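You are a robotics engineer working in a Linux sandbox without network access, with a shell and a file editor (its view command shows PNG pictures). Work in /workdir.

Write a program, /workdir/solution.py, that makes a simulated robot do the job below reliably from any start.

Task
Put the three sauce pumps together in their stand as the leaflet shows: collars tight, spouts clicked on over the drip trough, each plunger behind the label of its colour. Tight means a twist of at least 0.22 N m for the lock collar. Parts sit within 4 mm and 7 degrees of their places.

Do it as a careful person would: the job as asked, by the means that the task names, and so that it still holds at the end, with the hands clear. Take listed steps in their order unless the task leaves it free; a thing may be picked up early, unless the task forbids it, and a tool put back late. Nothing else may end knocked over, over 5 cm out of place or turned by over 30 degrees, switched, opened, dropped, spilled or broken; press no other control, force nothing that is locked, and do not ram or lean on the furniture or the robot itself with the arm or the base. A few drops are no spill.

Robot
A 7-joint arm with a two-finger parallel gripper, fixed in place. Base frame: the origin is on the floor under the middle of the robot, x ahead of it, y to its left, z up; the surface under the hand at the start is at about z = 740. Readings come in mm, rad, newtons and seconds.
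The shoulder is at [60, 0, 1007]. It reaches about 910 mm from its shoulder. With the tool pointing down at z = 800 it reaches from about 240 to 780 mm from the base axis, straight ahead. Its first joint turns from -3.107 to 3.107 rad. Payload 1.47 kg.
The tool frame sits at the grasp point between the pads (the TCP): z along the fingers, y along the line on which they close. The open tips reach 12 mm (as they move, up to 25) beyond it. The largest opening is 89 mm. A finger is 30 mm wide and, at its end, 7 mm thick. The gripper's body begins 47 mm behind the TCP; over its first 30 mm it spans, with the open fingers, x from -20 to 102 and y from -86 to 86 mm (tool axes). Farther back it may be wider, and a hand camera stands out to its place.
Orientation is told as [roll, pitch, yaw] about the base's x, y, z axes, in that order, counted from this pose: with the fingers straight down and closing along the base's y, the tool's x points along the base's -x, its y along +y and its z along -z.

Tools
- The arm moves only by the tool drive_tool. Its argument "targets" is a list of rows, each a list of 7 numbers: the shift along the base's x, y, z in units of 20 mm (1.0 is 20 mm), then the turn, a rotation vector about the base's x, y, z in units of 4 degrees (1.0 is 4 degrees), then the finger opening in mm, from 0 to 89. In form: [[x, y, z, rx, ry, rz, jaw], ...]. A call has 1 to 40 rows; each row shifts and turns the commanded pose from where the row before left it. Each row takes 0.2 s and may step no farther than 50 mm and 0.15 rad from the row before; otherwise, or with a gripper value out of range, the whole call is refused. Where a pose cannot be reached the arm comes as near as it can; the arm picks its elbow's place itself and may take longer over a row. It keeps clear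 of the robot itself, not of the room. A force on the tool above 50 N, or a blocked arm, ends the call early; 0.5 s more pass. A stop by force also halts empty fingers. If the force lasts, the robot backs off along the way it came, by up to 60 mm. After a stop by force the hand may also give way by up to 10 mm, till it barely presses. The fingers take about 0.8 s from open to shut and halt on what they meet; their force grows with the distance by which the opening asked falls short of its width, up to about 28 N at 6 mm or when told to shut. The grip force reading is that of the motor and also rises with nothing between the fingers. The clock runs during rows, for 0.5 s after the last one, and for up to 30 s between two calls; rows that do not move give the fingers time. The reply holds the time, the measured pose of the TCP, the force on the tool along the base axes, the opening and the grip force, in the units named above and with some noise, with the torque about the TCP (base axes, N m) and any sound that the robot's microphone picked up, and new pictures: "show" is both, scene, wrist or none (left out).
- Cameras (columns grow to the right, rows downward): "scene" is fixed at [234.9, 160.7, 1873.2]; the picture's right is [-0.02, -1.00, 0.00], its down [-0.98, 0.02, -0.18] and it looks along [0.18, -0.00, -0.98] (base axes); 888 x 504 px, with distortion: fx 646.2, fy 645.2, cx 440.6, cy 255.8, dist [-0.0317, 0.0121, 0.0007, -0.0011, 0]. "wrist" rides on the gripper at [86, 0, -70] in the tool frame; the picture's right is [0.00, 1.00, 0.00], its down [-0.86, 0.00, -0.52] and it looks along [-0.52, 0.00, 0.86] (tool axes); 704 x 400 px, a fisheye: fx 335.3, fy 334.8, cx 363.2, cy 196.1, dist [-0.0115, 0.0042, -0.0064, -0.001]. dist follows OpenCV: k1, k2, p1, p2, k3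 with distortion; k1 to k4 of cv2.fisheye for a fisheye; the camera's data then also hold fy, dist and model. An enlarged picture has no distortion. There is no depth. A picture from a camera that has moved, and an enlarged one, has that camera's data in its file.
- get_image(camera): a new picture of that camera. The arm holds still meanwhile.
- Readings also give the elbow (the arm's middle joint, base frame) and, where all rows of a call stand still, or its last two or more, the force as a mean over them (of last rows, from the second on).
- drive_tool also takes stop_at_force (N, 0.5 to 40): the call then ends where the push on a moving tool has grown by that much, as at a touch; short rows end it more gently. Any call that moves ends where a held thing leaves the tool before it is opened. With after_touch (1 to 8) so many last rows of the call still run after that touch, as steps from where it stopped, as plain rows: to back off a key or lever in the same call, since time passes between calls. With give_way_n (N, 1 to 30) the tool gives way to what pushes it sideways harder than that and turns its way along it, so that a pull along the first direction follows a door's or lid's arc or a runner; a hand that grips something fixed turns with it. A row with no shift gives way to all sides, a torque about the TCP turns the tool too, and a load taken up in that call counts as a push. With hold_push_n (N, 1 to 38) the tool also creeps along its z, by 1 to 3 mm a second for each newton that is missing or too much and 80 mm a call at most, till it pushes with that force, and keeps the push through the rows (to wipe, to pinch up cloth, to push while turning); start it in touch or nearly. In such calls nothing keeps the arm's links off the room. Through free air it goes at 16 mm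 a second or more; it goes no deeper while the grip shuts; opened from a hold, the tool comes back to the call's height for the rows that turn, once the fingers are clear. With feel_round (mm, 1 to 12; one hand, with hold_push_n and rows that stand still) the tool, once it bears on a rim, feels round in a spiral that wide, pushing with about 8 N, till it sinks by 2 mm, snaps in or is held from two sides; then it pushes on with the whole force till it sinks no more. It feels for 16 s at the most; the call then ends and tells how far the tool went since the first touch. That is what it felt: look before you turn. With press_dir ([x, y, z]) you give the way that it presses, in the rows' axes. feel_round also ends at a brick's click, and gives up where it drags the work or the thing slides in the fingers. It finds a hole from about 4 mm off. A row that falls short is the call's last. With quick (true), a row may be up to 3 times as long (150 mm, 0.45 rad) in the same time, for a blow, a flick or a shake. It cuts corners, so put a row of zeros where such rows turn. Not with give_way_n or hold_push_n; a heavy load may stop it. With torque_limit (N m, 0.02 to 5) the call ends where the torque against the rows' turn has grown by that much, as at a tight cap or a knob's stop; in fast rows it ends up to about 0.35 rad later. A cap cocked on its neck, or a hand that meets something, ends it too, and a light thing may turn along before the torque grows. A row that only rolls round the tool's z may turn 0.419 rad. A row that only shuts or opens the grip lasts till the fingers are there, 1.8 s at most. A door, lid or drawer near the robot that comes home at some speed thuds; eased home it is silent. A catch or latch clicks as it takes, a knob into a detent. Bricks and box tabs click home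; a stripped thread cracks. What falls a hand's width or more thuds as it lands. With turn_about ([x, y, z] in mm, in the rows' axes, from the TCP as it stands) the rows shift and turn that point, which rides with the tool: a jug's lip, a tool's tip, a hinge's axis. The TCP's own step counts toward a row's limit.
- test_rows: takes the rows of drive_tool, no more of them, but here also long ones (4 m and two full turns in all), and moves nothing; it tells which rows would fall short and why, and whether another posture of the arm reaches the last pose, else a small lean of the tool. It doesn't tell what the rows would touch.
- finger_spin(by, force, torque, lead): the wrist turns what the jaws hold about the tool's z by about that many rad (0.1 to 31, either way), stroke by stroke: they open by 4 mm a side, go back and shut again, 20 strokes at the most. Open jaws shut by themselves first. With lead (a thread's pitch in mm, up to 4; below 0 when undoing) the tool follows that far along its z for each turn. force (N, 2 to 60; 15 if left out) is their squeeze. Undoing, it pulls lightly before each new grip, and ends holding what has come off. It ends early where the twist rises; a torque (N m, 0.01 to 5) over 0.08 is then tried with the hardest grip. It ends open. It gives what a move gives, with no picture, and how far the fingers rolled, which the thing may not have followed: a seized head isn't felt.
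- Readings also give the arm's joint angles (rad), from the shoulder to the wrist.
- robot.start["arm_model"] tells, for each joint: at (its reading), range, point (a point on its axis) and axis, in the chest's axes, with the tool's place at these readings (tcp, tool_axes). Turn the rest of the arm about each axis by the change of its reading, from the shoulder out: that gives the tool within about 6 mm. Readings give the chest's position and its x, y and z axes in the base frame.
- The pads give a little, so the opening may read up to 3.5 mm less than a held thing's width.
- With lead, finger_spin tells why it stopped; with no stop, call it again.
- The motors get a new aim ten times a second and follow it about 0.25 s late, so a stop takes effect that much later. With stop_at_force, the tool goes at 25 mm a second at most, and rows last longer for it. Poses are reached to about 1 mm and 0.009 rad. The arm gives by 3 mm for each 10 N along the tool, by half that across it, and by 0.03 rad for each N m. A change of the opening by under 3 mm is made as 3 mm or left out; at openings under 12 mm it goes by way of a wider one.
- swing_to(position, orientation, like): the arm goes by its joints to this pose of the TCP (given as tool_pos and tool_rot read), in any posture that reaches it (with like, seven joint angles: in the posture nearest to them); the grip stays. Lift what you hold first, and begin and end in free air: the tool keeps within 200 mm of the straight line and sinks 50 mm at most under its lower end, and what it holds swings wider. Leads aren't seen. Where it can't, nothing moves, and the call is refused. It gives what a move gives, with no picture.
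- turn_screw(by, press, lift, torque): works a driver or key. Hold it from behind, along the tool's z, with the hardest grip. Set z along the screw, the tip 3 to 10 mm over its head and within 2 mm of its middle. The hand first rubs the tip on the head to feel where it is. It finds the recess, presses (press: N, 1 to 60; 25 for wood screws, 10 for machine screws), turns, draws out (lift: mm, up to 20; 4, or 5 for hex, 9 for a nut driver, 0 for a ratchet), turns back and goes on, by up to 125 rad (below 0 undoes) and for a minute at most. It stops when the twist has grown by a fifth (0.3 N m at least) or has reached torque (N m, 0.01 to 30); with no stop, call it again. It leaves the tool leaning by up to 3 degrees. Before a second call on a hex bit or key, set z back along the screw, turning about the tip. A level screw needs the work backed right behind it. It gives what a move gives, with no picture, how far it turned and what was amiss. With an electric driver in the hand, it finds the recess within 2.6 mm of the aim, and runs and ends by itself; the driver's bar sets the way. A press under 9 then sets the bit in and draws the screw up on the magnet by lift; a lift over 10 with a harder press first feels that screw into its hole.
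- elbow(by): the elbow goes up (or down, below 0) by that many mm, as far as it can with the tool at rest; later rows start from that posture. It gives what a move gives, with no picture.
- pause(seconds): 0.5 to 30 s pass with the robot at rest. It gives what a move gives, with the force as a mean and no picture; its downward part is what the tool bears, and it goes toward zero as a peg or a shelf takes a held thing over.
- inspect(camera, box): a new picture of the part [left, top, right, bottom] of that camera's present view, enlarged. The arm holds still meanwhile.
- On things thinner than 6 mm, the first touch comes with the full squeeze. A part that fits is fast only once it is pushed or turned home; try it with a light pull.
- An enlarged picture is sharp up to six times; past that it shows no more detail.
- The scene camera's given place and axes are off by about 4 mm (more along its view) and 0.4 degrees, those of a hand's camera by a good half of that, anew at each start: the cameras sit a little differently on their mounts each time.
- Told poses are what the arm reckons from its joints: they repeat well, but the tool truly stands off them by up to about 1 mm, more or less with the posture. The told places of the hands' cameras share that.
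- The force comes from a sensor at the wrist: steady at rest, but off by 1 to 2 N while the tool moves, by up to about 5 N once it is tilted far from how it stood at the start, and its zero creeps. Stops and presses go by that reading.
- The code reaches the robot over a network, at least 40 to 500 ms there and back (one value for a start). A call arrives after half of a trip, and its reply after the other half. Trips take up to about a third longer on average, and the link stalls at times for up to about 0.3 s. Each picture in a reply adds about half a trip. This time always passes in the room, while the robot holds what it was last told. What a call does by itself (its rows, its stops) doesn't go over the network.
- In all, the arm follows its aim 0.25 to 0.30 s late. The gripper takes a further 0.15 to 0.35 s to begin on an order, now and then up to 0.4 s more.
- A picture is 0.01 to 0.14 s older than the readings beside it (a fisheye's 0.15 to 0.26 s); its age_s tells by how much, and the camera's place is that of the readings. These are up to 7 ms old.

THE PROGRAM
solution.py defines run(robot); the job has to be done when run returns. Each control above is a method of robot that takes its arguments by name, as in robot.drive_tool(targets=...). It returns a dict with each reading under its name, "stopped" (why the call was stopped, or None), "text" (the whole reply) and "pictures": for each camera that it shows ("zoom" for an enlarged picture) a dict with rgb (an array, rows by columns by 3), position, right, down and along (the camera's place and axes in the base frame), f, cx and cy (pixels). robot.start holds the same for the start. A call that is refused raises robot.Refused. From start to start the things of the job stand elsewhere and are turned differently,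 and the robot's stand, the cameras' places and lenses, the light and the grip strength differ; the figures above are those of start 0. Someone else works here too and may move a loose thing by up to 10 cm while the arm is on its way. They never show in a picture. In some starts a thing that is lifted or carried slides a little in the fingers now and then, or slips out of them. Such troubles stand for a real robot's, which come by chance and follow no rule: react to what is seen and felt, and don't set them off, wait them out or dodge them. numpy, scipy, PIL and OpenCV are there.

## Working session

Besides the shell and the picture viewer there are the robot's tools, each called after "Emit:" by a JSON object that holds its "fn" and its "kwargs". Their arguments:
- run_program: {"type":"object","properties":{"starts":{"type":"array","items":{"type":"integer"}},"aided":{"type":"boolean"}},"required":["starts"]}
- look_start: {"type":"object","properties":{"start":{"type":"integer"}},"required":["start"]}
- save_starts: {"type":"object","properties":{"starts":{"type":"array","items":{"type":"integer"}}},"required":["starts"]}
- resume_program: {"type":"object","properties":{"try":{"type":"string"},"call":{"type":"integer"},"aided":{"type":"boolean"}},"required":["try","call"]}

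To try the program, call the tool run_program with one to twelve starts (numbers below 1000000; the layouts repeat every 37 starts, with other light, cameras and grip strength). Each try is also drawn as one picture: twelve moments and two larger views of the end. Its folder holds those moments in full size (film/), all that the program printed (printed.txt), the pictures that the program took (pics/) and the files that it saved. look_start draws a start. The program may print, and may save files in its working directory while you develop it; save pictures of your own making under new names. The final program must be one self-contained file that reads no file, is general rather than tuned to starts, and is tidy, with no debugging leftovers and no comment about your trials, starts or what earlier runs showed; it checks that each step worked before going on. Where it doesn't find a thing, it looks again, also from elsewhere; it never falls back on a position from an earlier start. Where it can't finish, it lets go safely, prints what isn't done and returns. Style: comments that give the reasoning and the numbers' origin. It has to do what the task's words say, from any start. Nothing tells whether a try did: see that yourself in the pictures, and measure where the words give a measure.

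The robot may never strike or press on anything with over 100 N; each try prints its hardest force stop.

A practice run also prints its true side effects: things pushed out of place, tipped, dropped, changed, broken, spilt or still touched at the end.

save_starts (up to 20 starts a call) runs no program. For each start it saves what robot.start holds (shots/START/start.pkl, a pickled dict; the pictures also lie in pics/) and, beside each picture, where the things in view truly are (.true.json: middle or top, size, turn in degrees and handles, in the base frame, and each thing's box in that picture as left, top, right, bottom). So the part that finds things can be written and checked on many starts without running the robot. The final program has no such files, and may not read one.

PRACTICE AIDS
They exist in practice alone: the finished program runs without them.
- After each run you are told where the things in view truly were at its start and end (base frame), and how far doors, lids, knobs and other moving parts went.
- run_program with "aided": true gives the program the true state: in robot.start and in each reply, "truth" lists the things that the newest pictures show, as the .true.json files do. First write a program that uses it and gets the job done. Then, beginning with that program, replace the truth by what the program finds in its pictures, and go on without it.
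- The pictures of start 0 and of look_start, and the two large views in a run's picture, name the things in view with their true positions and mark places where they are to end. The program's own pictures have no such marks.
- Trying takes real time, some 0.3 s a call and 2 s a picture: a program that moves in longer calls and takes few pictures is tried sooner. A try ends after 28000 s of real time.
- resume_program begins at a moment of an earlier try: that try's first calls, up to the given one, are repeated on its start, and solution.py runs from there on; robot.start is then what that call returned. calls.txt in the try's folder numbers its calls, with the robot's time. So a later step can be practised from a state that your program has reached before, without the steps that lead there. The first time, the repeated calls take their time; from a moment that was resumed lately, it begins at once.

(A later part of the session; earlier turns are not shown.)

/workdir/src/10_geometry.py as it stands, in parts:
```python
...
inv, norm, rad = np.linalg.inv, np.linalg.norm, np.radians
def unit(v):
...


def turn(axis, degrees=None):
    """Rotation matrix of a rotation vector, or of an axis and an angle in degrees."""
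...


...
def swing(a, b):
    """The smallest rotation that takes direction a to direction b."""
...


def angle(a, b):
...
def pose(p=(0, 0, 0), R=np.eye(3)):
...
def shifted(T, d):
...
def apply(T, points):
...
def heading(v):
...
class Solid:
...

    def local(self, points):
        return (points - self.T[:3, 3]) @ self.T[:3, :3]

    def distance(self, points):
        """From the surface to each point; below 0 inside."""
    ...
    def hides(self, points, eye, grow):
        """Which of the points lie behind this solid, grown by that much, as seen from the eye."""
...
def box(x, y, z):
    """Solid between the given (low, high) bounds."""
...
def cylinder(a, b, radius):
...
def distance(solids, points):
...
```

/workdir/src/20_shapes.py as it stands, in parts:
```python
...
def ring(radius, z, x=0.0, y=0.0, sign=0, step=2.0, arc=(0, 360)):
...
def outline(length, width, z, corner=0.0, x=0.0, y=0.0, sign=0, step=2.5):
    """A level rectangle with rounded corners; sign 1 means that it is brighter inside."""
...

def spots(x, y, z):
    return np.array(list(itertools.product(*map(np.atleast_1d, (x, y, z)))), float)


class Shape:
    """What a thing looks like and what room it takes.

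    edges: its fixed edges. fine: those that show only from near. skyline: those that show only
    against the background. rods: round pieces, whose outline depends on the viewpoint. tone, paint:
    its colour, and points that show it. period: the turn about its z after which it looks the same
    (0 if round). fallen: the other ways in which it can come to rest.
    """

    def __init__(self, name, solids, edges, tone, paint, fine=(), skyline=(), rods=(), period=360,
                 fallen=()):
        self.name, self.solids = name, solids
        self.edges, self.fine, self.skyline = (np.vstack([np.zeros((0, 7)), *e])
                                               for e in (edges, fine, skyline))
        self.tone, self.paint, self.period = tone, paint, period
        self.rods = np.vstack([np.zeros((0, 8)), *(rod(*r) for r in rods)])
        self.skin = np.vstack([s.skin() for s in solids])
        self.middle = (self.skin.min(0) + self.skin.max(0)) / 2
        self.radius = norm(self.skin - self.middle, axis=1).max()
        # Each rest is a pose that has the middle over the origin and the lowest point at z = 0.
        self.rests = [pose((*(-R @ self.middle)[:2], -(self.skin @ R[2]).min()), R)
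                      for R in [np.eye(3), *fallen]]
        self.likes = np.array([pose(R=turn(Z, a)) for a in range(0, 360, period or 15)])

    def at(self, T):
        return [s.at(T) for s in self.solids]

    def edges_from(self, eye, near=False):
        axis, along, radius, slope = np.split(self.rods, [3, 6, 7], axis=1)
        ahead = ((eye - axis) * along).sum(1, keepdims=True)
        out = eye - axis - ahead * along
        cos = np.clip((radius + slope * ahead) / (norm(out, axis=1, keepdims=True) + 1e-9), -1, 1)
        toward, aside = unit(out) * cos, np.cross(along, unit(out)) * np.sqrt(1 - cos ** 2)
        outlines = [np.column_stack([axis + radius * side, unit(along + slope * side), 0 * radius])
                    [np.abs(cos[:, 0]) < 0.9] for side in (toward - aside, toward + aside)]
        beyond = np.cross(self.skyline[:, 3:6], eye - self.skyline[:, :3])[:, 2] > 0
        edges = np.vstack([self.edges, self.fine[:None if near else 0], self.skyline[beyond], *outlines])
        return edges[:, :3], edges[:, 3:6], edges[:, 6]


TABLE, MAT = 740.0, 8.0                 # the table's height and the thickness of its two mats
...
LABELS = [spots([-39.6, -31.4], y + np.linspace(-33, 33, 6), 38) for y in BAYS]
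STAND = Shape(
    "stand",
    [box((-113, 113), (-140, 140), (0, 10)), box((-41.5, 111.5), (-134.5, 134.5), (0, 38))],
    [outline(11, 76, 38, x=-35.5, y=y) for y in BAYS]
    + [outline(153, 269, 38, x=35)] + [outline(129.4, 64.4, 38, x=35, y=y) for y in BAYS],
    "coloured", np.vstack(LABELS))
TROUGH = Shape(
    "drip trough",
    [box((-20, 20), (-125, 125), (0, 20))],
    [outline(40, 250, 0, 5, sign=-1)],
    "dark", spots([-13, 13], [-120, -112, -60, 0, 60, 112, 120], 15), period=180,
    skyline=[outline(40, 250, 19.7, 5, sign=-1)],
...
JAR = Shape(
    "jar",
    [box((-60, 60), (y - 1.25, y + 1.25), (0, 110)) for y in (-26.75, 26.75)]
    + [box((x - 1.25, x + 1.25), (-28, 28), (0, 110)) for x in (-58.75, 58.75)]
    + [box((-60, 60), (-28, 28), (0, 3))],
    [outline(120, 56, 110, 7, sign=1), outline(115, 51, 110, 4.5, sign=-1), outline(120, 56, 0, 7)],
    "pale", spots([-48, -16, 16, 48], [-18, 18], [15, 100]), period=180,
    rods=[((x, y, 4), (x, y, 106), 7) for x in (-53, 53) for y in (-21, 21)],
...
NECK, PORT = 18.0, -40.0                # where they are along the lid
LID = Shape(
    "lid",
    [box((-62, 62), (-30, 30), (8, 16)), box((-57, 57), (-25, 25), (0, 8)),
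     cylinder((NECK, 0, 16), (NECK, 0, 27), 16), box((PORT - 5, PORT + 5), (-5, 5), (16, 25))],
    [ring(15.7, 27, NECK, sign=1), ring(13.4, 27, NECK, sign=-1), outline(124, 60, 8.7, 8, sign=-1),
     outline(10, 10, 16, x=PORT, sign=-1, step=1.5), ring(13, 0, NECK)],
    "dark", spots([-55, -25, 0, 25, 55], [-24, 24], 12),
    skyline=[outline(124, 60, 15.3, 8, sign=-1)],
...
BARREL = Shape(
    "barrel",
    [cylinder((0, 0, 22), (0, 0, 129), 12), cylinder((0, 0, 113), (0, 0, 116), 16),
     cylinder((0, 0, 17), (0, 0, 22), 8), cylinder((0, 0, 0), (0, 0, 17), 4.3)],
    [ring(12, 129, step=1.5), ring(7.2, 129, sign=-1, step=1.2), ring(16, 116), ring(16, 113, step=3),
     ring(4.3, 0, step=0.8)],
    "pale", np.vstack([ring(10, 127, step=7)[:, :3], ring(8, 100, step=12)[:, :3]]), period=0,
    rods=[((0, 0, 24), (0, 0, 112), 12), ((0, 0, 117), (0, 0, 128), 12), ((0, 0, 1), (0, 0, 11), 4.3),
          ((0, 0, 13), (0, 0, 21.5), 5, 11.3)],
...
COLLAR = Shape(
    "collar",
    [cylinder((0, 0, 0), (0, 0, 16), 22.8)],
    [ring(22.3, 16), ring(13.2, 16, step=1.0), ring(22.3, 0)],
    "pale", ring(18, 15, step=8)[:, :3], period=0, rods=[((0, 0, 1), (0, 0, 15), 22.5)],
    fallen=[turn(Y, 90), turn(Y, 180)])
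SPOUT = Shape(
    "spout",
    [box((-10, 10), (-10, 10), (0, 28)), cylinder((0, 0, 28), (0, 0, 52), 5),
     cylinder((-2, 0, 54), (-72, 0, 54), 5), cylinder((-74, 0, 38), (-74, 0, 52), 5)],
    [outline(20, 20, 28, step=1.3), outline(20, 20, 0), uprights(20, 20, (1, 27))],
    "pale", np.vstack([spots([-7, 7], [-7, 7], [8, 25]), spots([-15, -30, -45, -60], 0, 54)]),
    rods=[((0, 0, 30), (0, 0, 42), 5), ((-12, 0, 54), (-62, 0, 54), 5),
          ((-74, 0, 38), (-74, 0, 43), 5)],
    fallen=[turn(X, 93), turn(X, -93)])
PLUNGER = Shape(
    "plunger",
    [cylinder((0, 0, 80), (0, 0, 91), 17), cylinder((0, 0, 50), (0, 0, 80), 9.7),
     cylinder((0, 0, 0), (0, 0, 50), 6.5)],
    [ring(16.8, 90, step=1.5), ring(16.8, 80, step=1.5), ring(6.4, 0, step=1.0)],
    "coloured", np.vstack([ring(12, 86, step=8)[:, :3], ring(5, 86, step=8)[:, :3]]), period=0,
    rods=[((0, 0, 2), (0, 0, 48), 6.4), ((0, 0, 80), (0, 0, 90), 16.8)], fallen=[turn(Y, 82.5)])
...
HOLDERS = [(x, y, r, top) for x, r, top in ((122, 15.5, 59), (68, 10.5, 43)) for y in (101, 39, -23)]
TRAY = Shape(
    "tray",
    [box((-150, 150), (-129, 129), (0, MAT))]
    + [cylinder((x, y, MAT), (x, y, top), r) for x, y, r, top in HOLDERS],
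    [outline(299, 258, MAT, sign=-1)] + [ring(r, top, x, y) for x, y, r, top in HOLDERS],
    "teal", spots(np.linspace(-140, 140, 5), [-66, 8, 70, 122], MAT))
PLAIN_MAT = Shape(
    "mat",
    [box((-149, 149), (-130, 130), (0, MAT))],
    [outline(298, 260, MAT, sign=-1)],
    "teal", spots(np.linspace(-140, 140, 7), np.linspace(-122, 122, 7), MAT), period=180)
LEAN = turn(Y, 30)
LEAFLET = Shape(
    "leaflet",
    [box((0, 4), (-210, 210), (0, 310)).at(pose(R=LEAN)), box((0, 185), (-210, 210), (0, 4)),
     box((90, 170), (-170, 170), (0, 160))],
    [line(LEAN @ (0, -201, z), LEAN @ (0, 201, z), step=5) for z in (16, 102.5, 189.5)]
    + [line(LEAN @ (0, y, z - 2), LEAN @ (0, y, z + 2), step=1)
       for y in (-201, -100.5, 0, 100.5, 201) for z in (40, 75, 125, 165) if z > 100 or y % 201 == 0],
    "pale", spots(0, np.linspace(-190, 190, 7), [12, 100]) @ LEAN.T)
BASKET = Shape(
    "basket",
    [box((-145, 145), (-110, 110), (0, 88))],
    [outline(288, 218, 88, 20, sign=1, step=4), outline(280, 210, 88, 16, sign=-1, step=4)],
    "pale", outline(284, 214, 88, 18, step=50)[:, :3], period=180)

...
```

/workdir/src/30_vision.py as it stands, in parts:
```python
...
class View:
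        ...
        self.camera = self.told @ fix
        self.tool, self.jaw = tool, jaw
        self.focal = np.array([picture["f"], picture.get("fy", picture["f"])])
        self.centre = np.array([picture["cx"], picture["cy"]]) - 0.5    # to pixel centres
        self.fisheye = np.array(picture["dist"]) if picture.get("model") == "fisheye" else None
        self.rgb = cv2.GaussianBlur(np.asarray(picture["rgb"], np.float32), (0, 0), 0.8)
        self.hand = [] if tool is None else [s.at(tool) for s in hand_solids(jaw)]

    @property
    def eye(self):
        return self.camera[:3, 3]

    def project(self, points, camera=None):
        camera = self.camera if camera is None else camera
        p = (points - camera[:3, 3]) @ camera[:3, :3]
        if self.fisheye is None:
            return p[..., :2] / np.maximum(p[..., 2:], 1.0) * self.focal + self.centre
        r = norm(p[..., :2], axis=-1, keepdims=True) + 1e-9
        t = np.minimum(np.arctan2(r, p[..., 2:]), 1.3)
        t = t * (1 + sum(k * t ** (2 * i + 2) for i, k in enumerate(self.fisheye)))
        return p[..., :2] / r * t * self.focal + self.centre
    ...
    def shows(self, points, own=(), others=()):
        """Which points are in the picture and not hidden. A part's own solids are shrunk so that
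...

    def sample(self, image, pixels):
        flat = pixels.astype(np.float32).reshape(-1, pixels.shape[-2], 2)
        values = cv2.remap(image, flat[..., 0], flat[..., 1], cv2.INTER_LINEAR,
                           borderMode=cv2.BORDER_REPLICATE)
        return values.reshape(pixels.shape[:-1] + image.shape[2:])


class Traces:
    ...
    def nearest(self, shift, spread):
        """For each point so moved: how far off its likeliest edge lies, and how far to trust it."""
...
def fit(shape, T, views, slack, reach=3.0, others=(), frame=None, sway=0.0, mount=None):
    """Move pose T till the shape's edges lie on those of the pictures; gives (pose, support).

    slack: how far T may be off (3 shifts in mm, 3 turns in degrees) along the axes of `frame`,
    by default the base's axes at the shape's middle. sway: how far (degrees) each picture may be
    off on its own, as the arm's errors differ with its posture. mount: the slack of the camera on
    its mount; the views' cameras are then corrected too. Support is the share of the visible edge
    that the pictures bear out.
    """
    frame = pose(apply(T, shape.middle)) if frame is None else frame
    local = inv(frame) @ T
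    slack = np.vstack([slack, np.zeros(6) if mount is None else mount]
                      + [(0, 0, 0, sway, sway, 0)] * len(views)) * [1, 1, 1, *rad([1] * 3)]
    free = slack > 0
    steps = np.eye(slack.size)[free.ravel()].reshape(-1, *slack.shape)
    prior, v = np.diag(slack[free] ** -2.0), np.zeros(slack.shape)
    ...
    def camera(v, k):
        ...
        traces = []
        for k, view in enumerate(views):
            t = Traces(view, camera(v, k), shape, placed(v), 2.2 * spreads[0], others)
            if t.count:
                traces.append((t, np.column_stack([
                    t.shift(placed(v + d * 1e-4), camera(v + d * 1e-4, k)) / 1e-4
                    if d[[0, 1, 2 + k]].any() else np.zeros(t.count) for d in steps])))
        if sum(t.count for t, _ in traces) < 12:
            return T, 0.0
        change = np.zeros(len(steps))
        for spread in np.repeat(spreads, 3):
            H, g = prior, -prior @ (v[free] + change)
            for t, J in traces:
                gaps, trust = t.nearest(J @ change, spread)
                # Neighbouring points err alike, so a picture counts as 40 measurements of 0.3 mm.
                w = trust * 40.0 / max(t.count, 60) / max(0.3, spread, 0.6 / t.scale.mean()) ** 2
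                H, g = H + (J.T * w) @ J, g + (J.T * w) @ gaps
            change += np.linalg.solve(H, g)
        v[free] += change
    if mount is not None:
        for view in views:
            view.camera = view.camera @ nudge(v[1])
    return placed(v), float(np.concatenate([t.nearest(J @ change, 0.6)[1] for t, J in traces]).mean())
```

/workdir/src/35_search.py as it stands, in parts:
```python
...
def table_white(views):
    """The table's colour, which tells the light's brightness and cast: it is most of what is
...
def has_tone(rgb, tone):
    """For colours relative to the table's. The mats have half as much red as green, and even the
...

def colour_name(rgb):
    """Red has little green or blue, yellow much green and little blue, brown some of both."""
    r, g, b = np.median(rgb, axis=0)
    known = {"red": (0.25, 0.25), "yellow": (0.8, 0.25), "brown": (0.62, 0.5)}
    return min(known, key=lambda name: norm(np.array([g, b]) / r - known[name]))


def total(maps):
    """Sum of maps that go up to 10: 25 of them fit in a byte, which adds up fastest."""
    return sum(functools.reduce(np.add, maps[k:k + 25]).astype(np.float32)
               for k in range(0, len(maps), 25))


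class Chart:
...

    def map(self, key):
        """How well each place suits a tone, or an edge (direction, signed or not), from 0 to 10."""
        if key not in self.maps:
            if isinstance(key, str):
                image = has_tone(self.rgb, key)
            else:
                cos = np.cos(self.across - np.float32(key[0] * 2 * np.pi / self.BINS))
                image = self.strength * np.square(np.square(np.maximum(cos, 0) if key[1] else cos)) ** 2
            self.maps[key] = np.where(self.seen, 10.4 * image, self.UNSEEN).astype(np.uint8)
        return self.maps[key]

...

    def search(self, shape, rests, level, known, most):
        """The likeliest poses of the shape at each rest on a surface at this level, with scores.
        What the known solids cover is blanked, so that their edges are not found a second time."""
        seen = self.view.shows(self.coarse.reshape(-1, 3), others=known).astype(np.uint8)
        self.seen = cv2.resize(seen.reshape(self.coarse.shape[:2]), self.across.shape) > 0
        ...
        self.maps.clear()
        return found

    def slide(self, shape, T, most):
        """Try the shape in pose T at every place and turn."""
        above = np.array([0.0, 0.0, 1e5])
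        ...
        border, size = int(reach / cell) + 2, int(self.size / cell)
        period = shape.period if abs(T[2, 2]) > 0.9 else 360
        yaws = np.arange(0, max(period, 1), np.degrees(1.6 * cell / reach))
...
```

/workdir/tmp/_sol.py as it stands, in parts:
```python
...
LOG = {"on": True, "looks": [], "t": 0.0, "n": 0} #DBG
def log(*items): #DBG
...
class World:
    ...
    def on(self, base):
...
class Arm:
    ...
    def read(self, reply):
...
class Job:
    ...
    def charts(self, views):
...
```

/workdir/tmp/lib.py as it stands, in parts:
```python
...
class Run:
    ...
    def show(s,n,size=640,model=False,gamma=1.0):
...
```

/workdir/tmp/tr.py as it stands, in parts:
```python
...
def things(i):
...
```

View /workdir/tmp/m1.png

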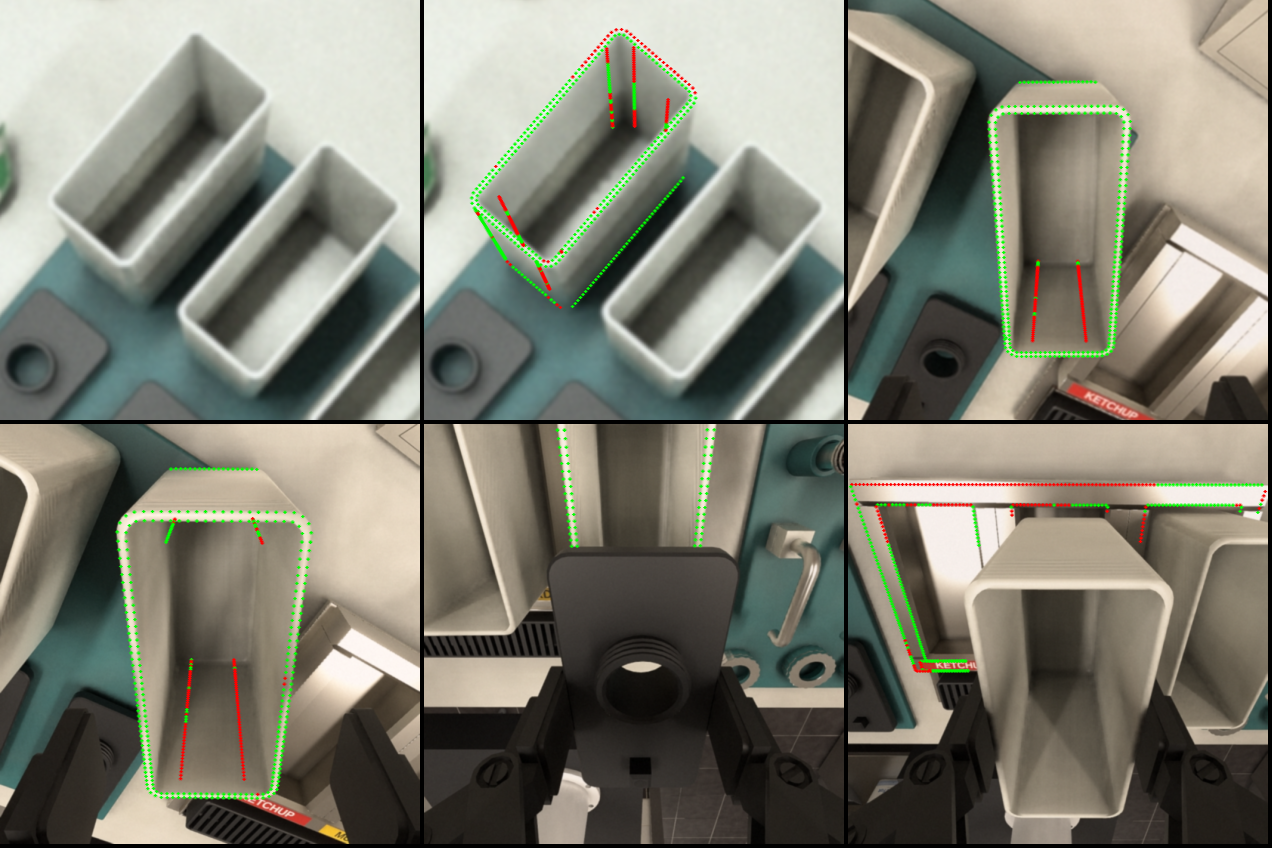

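```bash
cd /workdir; cp -r src dev/src_013; python3 - <<'E'
import re
def sub(f,a,b,n=1):
    s=open(f).read(); assert s.count(a)>=1,(f,a); open(f,'w').write(s.replace(a,b) if n==0 else s.replace(a,b,n))
f='src/20_shapes.py'
sub(f,'''def spots(x, y, z):''','''def bend(x, z, start):
    """The spout's tube on a quarter turn of 12 mm radius about (x, z), as three short rods."""
    places = [(x + 12 * np.cos(a), 0, z + 12 * np.sin(a)) for a in rad(start + np.arange(0, 91, 30))]
    return [(a, b, 5) for a, b in zip(places, places[1:])]


def spots(x, y, z):''')
sub(f,'''    against the background. rods: round pieces, whose outline depends on the viewpoint. tone, paint:
    its colour, and points that show it. period: the turn about its z after which it looks the same
    (0 if round). fallen: the other ways in which it can come to rest.
    """

    def __init__(self, name, solids, edges, tone, paint, fine=(), skyline=(), rods=(), period=360,
                 fallen=()):
        self.name, self.solids = name, solids
''','''    against the background. rods: round pieces, whose outline depends on the viewpoint; if `boxy`,
    they are just its rounded corners. tone, paint: its colour, and points that show it. par: the
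    share of its edges that a good picture shows. period: the turn about its z after which it looks
    the same (0 if round). fallen: the other ways in which it can come to rest.
    """

    def __init__(self, name, solids, edges, tone, paint, par, fine=(), skyline=(), rods=(),
                 boxy=False, period=360, fallen=()):
        self.name, self.solids, self.par, self.boxy = name, solids, par, boxy
''')
sub(f,'''        # Each rest is a pose that has the middle over the origin and the lowest point at z = 0.
        self.rests = [pose((*(-R @ self.middle)[:2], -(self.skin @ R[2]).min()), R)
                      for R in [np.eye(3), *fallen]]
        self.likes = np.array([pose(R=turn(Z, a)) for a in range(0, 360, period or 15)])
''','''        self.likes = np.array([pose(R=turn(Z, a)) for a in range(0, 360, period or 15)])
        self.rests = [self.laid(R) for R in [np.eye(3), *fallen]]

    def laid(self, R):
        """The pose so turned that has the middle over the origin and the lowest point at z = 0."""
        return pose((*(-R @ self.middle)[:2], -(self.skin @ R[2]).min()), R)

    @functools.cached_property
    def leanings(self):
        """All other ways up, about 22 degrees apart, for a part that leans on something."""
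        ups = [rest[2, :3] for rest in self.rests]
        for tilt in np.arange(22.5, 180, 22.5):
            for way in np.linspace(0, 360, 4 * round(4 * np.sin(rad(tilt))), endpoint=False):
                up = turn(Z, way) @ turn(Y, tilt) @ Z
                if (self.likes[:, :3, :3] @ up @ np.transpose(ups)).max() < np.cos(rad(12)):
                    ups.append(up)
        return [self.laid(swing(up, Z)) for up in ups[len(self.rests):]]
''')
sub(f,'''        outlines = [np.column_stack([axis + radius * side, unit(along + slope * side), 0 * radius])
                    [np.abs(cos[:, 0]) < 0.9] for side in (toward - aside, toward + aside)]
''','''        outlines = []
        for side in (toward - aside, toward + aside):
            real = (side * axis > 0)[:, :2].all(1) if self.boxy else np.abs(cos[:, 0]) < 0.9
            outlines.append(np.column_stack([axis + radius * side, unit(along + slope * side),
                                             0 * radius])[real])
''')
sub(f,'''    [box((-113, 113), (-140, 140), (0, 10)), box((-41.5, 111.5), (-134.5, 134.5), (0, 38))],
''','''    [box((-113, 113), (-140, 140), (0, 9))]
    + [box(x, (-134.5, 134.5), (0, 38)) for x in ((-41.5, -29.7), (99.7, 111.5))]
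    + [box((-41.5, 111.5), (k * a, k * b), (0, 38))
       for a, b in ((32.2, 57.8), (122.2, 134.5)) for k in (-1, 1)],
''')
sub(f,'"coloured", np.vstack(LABELS))','"coloured", np.vstack(LABELS), 0.65)')
sub(f,'[-120, -112, -60, 0, 60, 112, 120], 15), period=180,','[-120, -112, -60, 0, 60, 112, 120], 15), 0.72, period=180,')
sub(f,'[-18, 18], [15, 100]), period=180,','[-18, 18], [15, 100]), 0.75, period=180, boxy=True,')
sub(f,'''outline(10, 10, 16, x=PORT, sign=-1, step=1.5), ring(13, 0, NECK)],
    "dark", spots([-55, -25, 0, 25, 55], [-24, 24], 12),''','''outline(10, 10, 16, x=PORT, sign=-1, step=1.5), ring(13, 0, NECK)],
    "dark", spots([-55, -25, 0, 25, 55], [-24, 24], 12), 0.78,''')
sub(f,'''ring(8, 100, step=12)[:, :3]]), period=0,
''','''ring(8, 100, step=12)[:, :3]]), 0.83, period=0,
''')
sub(f,'''ring(18, 15, step=8)[:, :3], period=0, rods''','''ring(18, 15, step=8)[:, :3], 0.88, period=0, rods''')
sub(f,'''spots([-15, -30, -45, -60], 0, 54)]),
    rods=[((0, 0, 30), (0, 0, 42), 5), ((-12, 0, 54), (-62, 0, 54), 5),
          ((-74, 0, 38), (-74, 0, 43), 5)],
    fallen=[turn(X, 93), turn(X, -93)])''','''spots([-15, -30, -45, -60], 0, 54)]), 0.85,
    rods=[((0, 0, 30), (0, 0, 42), 5), *bend(-12, 42, 0), ((-12, 0, 54), (-62, 0, 54), 5),
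          *bend(-62, 42, 90), ((-74, 0, 38), (-74, 0, 42), 5)],
    fallen=[turn(Y, -29), turn(X, 93), turn(X, -93)])''')
sub(f,'''ring(5, 86, step=8)[:, :3]]), period=0,''','''ring(5, 86, step=8)[:, :3]]), 0.8, period=0,''')
sub(f,'''    + [cylinder((x, y, MAT), (x, y, top), r) for x, y, r, top in HOLDERS],''','''    + [cylinder((x, y, MAT), (x, y, top), r) for x, y, r, top in HOLDERS + PEGS],''')
sub(f,'''TRAY = Shape(''','''PEGS = [(14, y, 5, 17) for y in (101, 39, -23)]
TRAY = Shape(''')
sub(f,'[-66, 8, 70, 122], MAT))','[-66, 8, 70, 122], MAT), 0.6)')
sub(f,'np.linspace(-122, 122, 7), MAT), period=180)','np.linspace(-122, 122, 7), MAT), 0.5, period=180)')
sub(f,'[12, 100]) @ LEAN.T)','[12, 100]) @ LEAN.T, 0.75)')
sub(f,'step=50)[:, :3], period=180)','step=50)[:, :3], 0.75, period=180)')

f='src/30_vision.py'
sub(f,'''    def sample(self, image, pixels):''','''    def share(self, shape, T, others):
        """How much of the edges that the shape turns to the camera is in sight."""
        points = apply(T, shape.edges_from(apply(inv(T), self.eye))[0])
        facing = ~np.any([s.hides(points, self.eye, -0.7) for s in shape.at(T)], axis=0)
        return self.shows(points[facing], (), others).sum() / max(facing.sum(), 1)

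    def sample(self, image, pixels):''')
sub(f,'''those of the pictures; gives (pose, support).''','''those of the pictures. Gives the pose, and for
    each visible edge point how well the pictures bear it out, from 0 to 1.''')
sub(f,'''the views' cameras are then corrected too. Support is the share of the visible edge
    that the pictures bear out.''','''the views' cameras are then corrected too.''')
sub(f,'return T, 0.0','return T, np.zeros(1)')
sub(f,'float(np.concatenate([t.nearest(J @ change, 0.6)[1] for t, J in traces]).mean())','np.concatenate([t.nearest(J @ change, 0.6)[1] for t, J in traces])')

f='src/35_search.py'
s=open(f).read(); a=s.index('def colour_name'); b=s.index('def total')
s=s[:a]+'''COLOURS = {"red": 0.03, "brown": 0.32, "yellow": 0.8}      # their hues, in rising order


def hue(rgb):
    """Where green lies between blue and red, in the most coloured third of the samples. Highlights
    and white print add the same to all three, which leaves this as it is."""
    r, g, b = np.median(rgb[np.argsort(rgb[:, 2] - rgb[:, 0])[:1 + len(rgb) // 3]], axis=0)
    return (g - b) / max(r - b, 0.01)


'''+s[b:]
a=s.index('    def search(self'); b=s.index('    def slide')
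s=s[:a]+'''    def search(self, shape, poses, known, most):
        """The likeliest places and turns of the shape in each of these poses, with scores. What the
        known solids cover is blanked, so that their edges are not found a second time."""
        seen = self.view.shows(self.coarse.reshape(-1, 3), others=known).astype(np.uint8)
        self.seen = cv2.resize(seen.reshape(self.coarse.shape[:2]), self.across.shape) > 0
        found = [lead for T in poses for lead in self.slide(shape, T, most)]
        self.maps.clear()
        return found

'''+s[b:]
s=s.replace('period = shape.period if abs(T[2, 2]) > 0.9 else 360','period = shape.period if abs(T[2, 2]) > 0.999 else 360')
open(f,'w').write(s)
E
cat > src/40_world.py <<'E'


# ---------------------------------------------------------------------------------------------
# What is known to be where.
# ---------------------------------------------------------------------------------------------

MATS = (TRAY, PLAIN_MAT)
FIXTURES = (STAND, TRAY, LEAFLET, BASKET, PLAIN_MAT)
# In the order of the search: large things first, as pieces of them could pass for small ones.
COUNTS = {STAND: 1, TRAY: 1, LEAFLET: 1, BASKET: 1,
          JAR: 3, LID: 3, PLAIN_MAT: 1, TROUGH: 1, PLUNGER: 3, BARREL: 3, COLLAR: 3, SPOUT: 3}
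# A score is 1 at par. A thing in the wrong pose, or clutter, scores up to about a half.
SURE, PLAIN, DOUBTFUL = 0.9, 0.68, 0.45
TABLE_TOP = box((-2000, 2000), (-2000, 2000), (TABLE - 100, TABLE))
GROUND = TABLE + MAT / 2
# Where else a part can come down: on the stand and trough, the holders, the jars and lids, the necks.
LEDGES = [TABLE + z for z in (32, 56, 122, 146)]


class Thing:
    def __init__(self, shape, T):
        self.shape, self.T, self.colour = shape, T, None
        self.examined = False           # searched for in all poses, from near
        self.seat = None                # where it has been put in
        self.fast = False               # screwed tight or clicked on

    @property
    def name(self):
        return f"{self.colour} {self.shape.name}" if self.colour else self.shape.name

    @property
    def middle(self):
        return apply(self.T, self.shape.middle)

    @property
    def skin(self):
        return apply(self.T, self.shape.skin)

    @property
    def solids(self):
        return self.shape.at(self.T)


class Sighting(Thing):
    """A pose in which pictures may show a thing; `points` of its edges were in sight."""

    def __init__(self, shape, T, score=0.0, points=0):
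        super().__init__(shape, T)
        self.score, self.points = score, points
        # Of two poses that suit equally well, the one that accounts for more edges is the true one.
        self.worth = (score - 0.3) * np.sqrt(points)

    @property
    def refuted(self):
        return self.points > 0 and self.score < DOUBTFUL


def likeliest(sightings):
    return max(sightings, key=lambda seen: seen.worth if seen.points else -np.inf)


class World:
    def __init__(self, views):
        """From pictures of the whole bench: the table is the largest patch of white and teal."""
        self.things, self.held, self.white = [], None, table_white(views)
        self.letdowns = []              # sightings that did not stand up to a closer look or a grip
        ticks = np.arange(-1100, 1100, 10.0)
        grid, votes = spots(ticks, ticks, TABLE), np.zeros(len(ticks) ** 2)
        for view in views:
            seen = view.shows(grid)
            rgb = view.sample(view.rgb, view.project(grid[seen])) / self.white
            votes[seen] += np.where(has_tone(rgb, "teal") | (rgb.min(1) > 0.7), 1, -0.9)
        patches = (votes > 0).reshape(len(ticks), -1).astype(np.uint8)
        labels = cv2.connectedComponents(cv2.morphologyEx(patches, cv2.MORPH_OPEN, None))[1].ravel()
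        self.table = ConvexHull(grid[labels == np.bincount(labels)[1:].argmax() + 1, :2]).equations

    # ----- the list of things -----

    def of(self, *shapes):
        return [t for t in self.things if t.shape in shapes]

    def loose(self):
        return [t for t in self.things if t.shape not in FIXTURES and not t.seat and t is not self.held]

    def missing(self):
        return [s for s in COUNTS if s not in FIXTURES and len(self.of(s)) < COUNTS[s]]

    def stack(self, base):
        """The thing and all that has been put on it, each after what it sits on."""
        return [base] + [t for top in self.things if top.seat and top.seat.base is base
                         for t in self.stack(top)]

    def solids(self, but=()):
        return [s for t in self.things if t not in but and t is not self.held for s in t.solids]

    def move(self, thing, T):
        """Note a thing's new pose; what sits on it goes along."""
        change = T @ inv(thing.T)
        for t in self.stack(thing):
            t.T = change @ t.T

    def forget(self, thing):
        gone = self.stack(thing)
        self.things = [t for t in self.things if t not in gone]

    def add(self, thing, views):
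        self.things.append(thing)
        self.read_colour(thing, views)
        log("found", thing.name, thing.middle, angle(thing.T[:3, 2], Z), getattr(thing, "score", 0)) #DBG

    # ----- what is possible -----

    def inside(self, points):
        """How far the points are inside the table's outline."""
        return -(points[..., :2] @ self.table[:, :2].T + self.table[:, 2]).max(-1)

    def rested(self, shape, T):
        """The pose raised or lowered till the shape just stands on the table or on a mat."""
        skin = apply(T, shape.skin)
        ground = np.full(len(skin), TABLE)
        for mat in (t.solids[0] for t in self.of(*MATS)):
            ground[(np.abs(mat.local(skin)) < mat.half - 3)[:, :2].all(1)] = TABLE + MAT
        return shifted(T, (ground - skin[:, 2]).max() * Z)

    def borne(self, shape, T, within, but=()):
        """Whether the shape in this pose comes so near to the table or to a known thing."""
        return distance(self.solids(but) + [TABLE_TOP], apply(T, shape.skin)).min() < within

    def overlaps(self, shape, T, depth=4.0):
        """Whether the shape would reach into a known thing by more than a fit's error."""
        skin, middle = apply(T, np.vstack([shape.skin, shape.paint])), apply(T, shape.middle)
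        for t in self.things:
            if t is self.held or (t.shape in MATS) != (shape in MATS):
                continue
            gap = norm(t.middle - middle)
            if gap < (200 if shape in MATS else 15) and (t.shape is shape or shape in MATS):
                return True
            if gap < t.shape.radius + shape.radius and distance(t.solids, skin).min() < -depth:
                return True
        return skin[:, 2].min() < TABLE - depth

    # ----- what pictures show of a thing in a given pose -----

    def between(self, views, place, radius, but=()):
        """The solids that may hide something within this radius of the place from these views."""
        rays = np.vstack([np.linspace(place, view.eye, 25) for view in views])
        return [s for s in self.solids(but) if s.distance(rays).min() < radius + 12]

    def colours(self, points, views, others=()):
        """The colours, relative to the table's, at those of the points that the views show."""
        return np.vstack([view.sample(view.rgb, view.project(points))[view.shows(points, (), others)]
                          for view in views]) / self.white

    def read_colour(self, thing, views):
        colours = self.colours(apply(thing.T, thing.shape.paint), views, self.solids([thing]))
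        if thing.shape is PLUNGER and len(colours) > 3:
            thing.colour = min(COLOURS, key=lambda name: abs(COLOURS[name] - hue(colours)))

    def judge(self, shape, T, views, shift=5.0, rise=0.7, tilt=2.0, reach=4.0, but=()):
        """Fit the shape near pose T, and score it by its edges and its colour."""
        others = self.between(views, apply(T, shape.middle), shape.radius, but)
        if shape in MATS:
            others = [s for s in others if s.T[2, 3] > TABLE + MAT]
        views = [view for view in views if view.share(shape, T, others) > 0.27]
        if not views:
            return Sighting(shape, T)
        slack = [shift, shift, rise, tilt, tilt, 5.0]
        T, support = fit(shape, T, views, slack, reach, others, sway=0.2 * (len(views) > 1))
        suits = has_tone(self.colours(apply(T, shape.paint), views, others), shape.tone)
        tone = (suits.sum() + 0.8) / (len(suits) + 1)
        return Sighting(shape, T, support.mean() * tone / shape.par, len(support))

    def refine(self, thing, views):
        """Fit a loose thing anew and give the sighting. Most likely it stands squarely on the table
        or on a mat; any other pose has to be borne by something and suit the pictures better."""
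        shape, but = thing.shape, [thing]
        rest = max(shape.rests, key=lambda rest: (shape.likes[:, :3, :3] @ rest[2, :3] @ thing.T[2, :3]).max())
        up = max(shape.likes[:, :3, :3] @ rest[2, :3], key=lambda up: up @ thing.T[2, :3])
        R = swing(thing.T[:3, :3] @ up, Z) @ thing.T[:3, :3]
        starts = [self.rested(shape, pose(thing.middle - R @ shape.middle, R))]
        if abs(up[2]) < 0.5 and not shape.period:           # few edges place a lying rod lengthwise
            starts += [starts[0] @ pose(d * Z) for d in (-5, 5)]
        best = likeliest([self.judge(shape, T, views, 3.0, 0.7, 0.4, but=but) for T in starts])
        for start in (best.T, thing.T):
            seen = self.judge(shape, start, views, 3.0, 4.0, 5.0, but=but)
            if seen.score > best.score + 0.06 and self.borne(shape, seen.T, 4, but):
                best = seen
        if best.score > DOUBTFUL:
            thing.T = max(best.T, shifted(self.rested(shape, best.T), -1.0 * Z), key=lambda T: T[2, 3])
            self.read_colour(thing, views)
        return best

    # ----- searching -----

    def leads(self, shape, charts, poses, level, most, but=()):
        """Where the charts suggest the shape, in one of the poses on this level: (pose, eye) of
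        the best few, without doubles and without what cannot be."""
        known = [s for s in self.solids([*but, *self.of(*MATS)]) if s.top > level + 15]
        poses = [shifted(T, level * Z) for T in poses]
        found = [(score, T, chart.eye) for chart in charts
                 for score, T in chart.search(shape, poses, known, 2 + most // (2 * len(poses)))]
        leads, marks = [], []
        for _, T, eye in sorted(found, key=lambda lead: -lead[0]):
            mark = apply(T, shape.middle + 30 * np.array([Z, -Z, X * (shape.period == 360)]))
            if self.inside(mark[2]) < (-60 if shape is BASKET else -15) or not self.borne(shape, T, 16):
                continue
            if all(np.abs(mark - m).max() > 5 for m in marks) and (but or not self.overlaps(shape, T, 9)):
                leads.append((T, eye))
                marks.append(mark)
            if len(leads) == most:
                break
        return leads

    def follow_up(self, shape, leads, views):
        """Sightings of a part that may lean and lie at any height. One picture hardly tells how far
        off a lead is, so the best are also tried nearer to and farther from its camera."""
        def free(T):
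            return self.judge(shape, T, views, 6.0, 8.0, 10.0, 5.0)

        sightings = sorted(((free(T), T, eye) for T, eye in leads), key=lambda item: -item[0].worth)
        return [likeliest([seen, free(seen.T)] + [free(shifted(T, d * unit(eye - seen.middle)))
                                                  for d in (-10, 10)]) for seen, T, eye in sightings[:6]]

    def admit(self, sightings, views, least):
        """Add the likeliest sightings that score this much as far as such things are missing, and
        give back the others that are possible."""
        for seen in sightings:
            for letdown in self.letdowns:
                if letdown.shape is seen.shape and np.abs(letdown.skin - seen.skin).max() < 15:
                    seen.score, seen.worth = seen.score - 0.12, seen.worth / 2
        others = []
        for seen in sorted(sightings, key=lambda seen: -seen.worth):
            shape = seen.shape
            if LOG.get("all"): log("   lead", shape.name, seen.middle, angle(seen.T[:3, 2], Z), heading(seen.T[:3, 0]), seen.score, seen.worth, self.overlaps(shape, seen.T), self.borne(shape, seen.T, 6)) #DBG
            if len(self.of(shape)) < COUNTS[shape] and seen.score > 0.3:
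                if not self.overlaps(shape, seen.T) and self.borne(shape, seen.T, 6):
                    self.add(seen, views) if seen.score > least else others.append(seen)
        return others

    def survey(self, charts, shapes=tuple(COUNTS)):
        """Search pictures from far for all that is missing, and give back the doubtful sightings.
        Upright things come first: they are the most, and once known they explain many edges."""
        views, doubtful = [chart.view for chart in charts], []
        for upright, shape in itertools.product((True, False), shapes):
            missing, fixed = COUNTS[shape] - len(self.of(shape)), shape in FIXTURES
            if missing:
                leads = self.leads(shape, charts, shape.rests[:1 if upright else None],
                                   TABLE if fixed else GROUND, 3 * missing + (3 if upright else 8))
                rise, tilt = (0.7, 0.3) if fixed else (3.0, 2.0 if upright else 5.0)
                sightings = [self.judge(shape, T, views, 5.0, rise, tilt) for T, _ in leads]
                others = self.admit(sightings, views, DOUBTFUL if fixed and not upright else PLAIN)
                doubtful += [] if fixed or upright else others
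        return doubtful

    def scour(self, shape, charts, hints):
        """Search pictures from near for a missing part, in ever less likely poses till it is surely
        found, and give back the doubtful sightings. Hints are poses that are worth a try."""
        views = [chart.view for chart in charts]
        sightings = self.follow_up(shape, [(T, views[0].eye) for T in hints], views)
        stages = [(shape.rests, GROUND), (shape.leanings, GROUND)]
        stages += [(shape.rests, level) for level in LEDGES] + [(shape.leanings, LEDGES[2])]
        for poses, level in stages:
            tops = [s.top for s in self.solids() if charts[0].covers(s.T[:3, 3])]
            if level == GROUND or any(abs(top - level) < 15 for top in tops):
                leads = self.leads(shape, charts, poses, level, min(8 + 2 * len(poses), 36))
                sightings += self.follow_up(shape, leads, views)
                for seen in sightings:
                    seen.examined = True
                self.admit(copy.deepcopy(sightings, {id(shape): shape}), views, SURE)
            if shape not in self.missing():
                return []
        return self.admit(sightings, views, PLAIN)

    def follow_stand(self, charts):
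        """Find the stand anew if it is no longer where it was; what is in it has gone along."""
        stand, views = self.of(STAND)[0], [chart.view for chart in charts]
        sightings = [self.judge(STAND, stand.T, views, 5.0, 0.5, 0.2, but=[stand])]
        if sightings[0].refuted:
            for T, _ in self.leads(STAND, charts, STAND.rests, TABLE, 8, self.stack(stand)):
                self.move(stand, T)
                sightings.append(self.judge(STAND, T, views, 5.0, 0.5, 0.2, but=[stand]))
            self.move(stand, max(sightings, key=lambda seen: seen.score - 0.1 * (seen is not sightings[0])).T)
            log("stand followed", stand.T[:3, 3], [round(s.score, 2) for s in sightings]) #DBG
E
python3 - <<'E'
def sub(f,a,b,n=1):
    s=open(f).read(); assert s.count(a)>=1,(f,a); open(f,'w').write(s.replace(a,b) if n==0 else s.replace(a,b,n))
sub('/workdir/src/10_geometry.py','''    def local(self, points):''','''    @property
    def top(self):
        return self.T[2, 3] + np.abs(self.T[2, :3]) @ self.half

    def local(self, points):''')
sub('/workdir/src/35_search.py','''    def map(self, key):''','''    def covers(self, point):
        return np.abs(point[:2] - self.corner - self.size / 2).max() < self.size / 2

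    def map(self, key):''')
E
```

```text
(no output)
```

```bash
cd /workdir; wc -l src/*.py; ls dev; diff <(cat dev/src_013/20_shapes.py) src/20_shapes.py | grep -c '^>'; grep -n "def top\|def covers\|def share\|def hue\|def laid\|def scour\|def follow_stand" src/*.py; cmp solution.py <(cat dev/src_013/*.py) && echo "solution.py = run 013 version"
```

```text
  138 src/10_geometry.py
    4 src/15_debug.py
  263 src/20_shapes.py
  161 src/30_vision.py
  140 src/35_search.py
  283 src/40_world.py
  133 src/50_arm.py
  199 src/55_plan.py
  435 src/60_job.py
 1756 total
base0.py
m1.py
s1.py
src_013
t.py
55
src/10_geometry.py:79:    def top(self):
src/20_shapes.py:81:    def laid(self, R):
src/30_vision.py:47:    def share(self, shape, T, others):
src/35_search.py:27:def hue(rgb):
src/35_search.py:63:    def covers(self, point):
src/40_world.py:255:    def scour(self, shape, charts, hints):
src/40_world.py:274:    def follow_stand(self, charts):
solution.py = run 013 version
```

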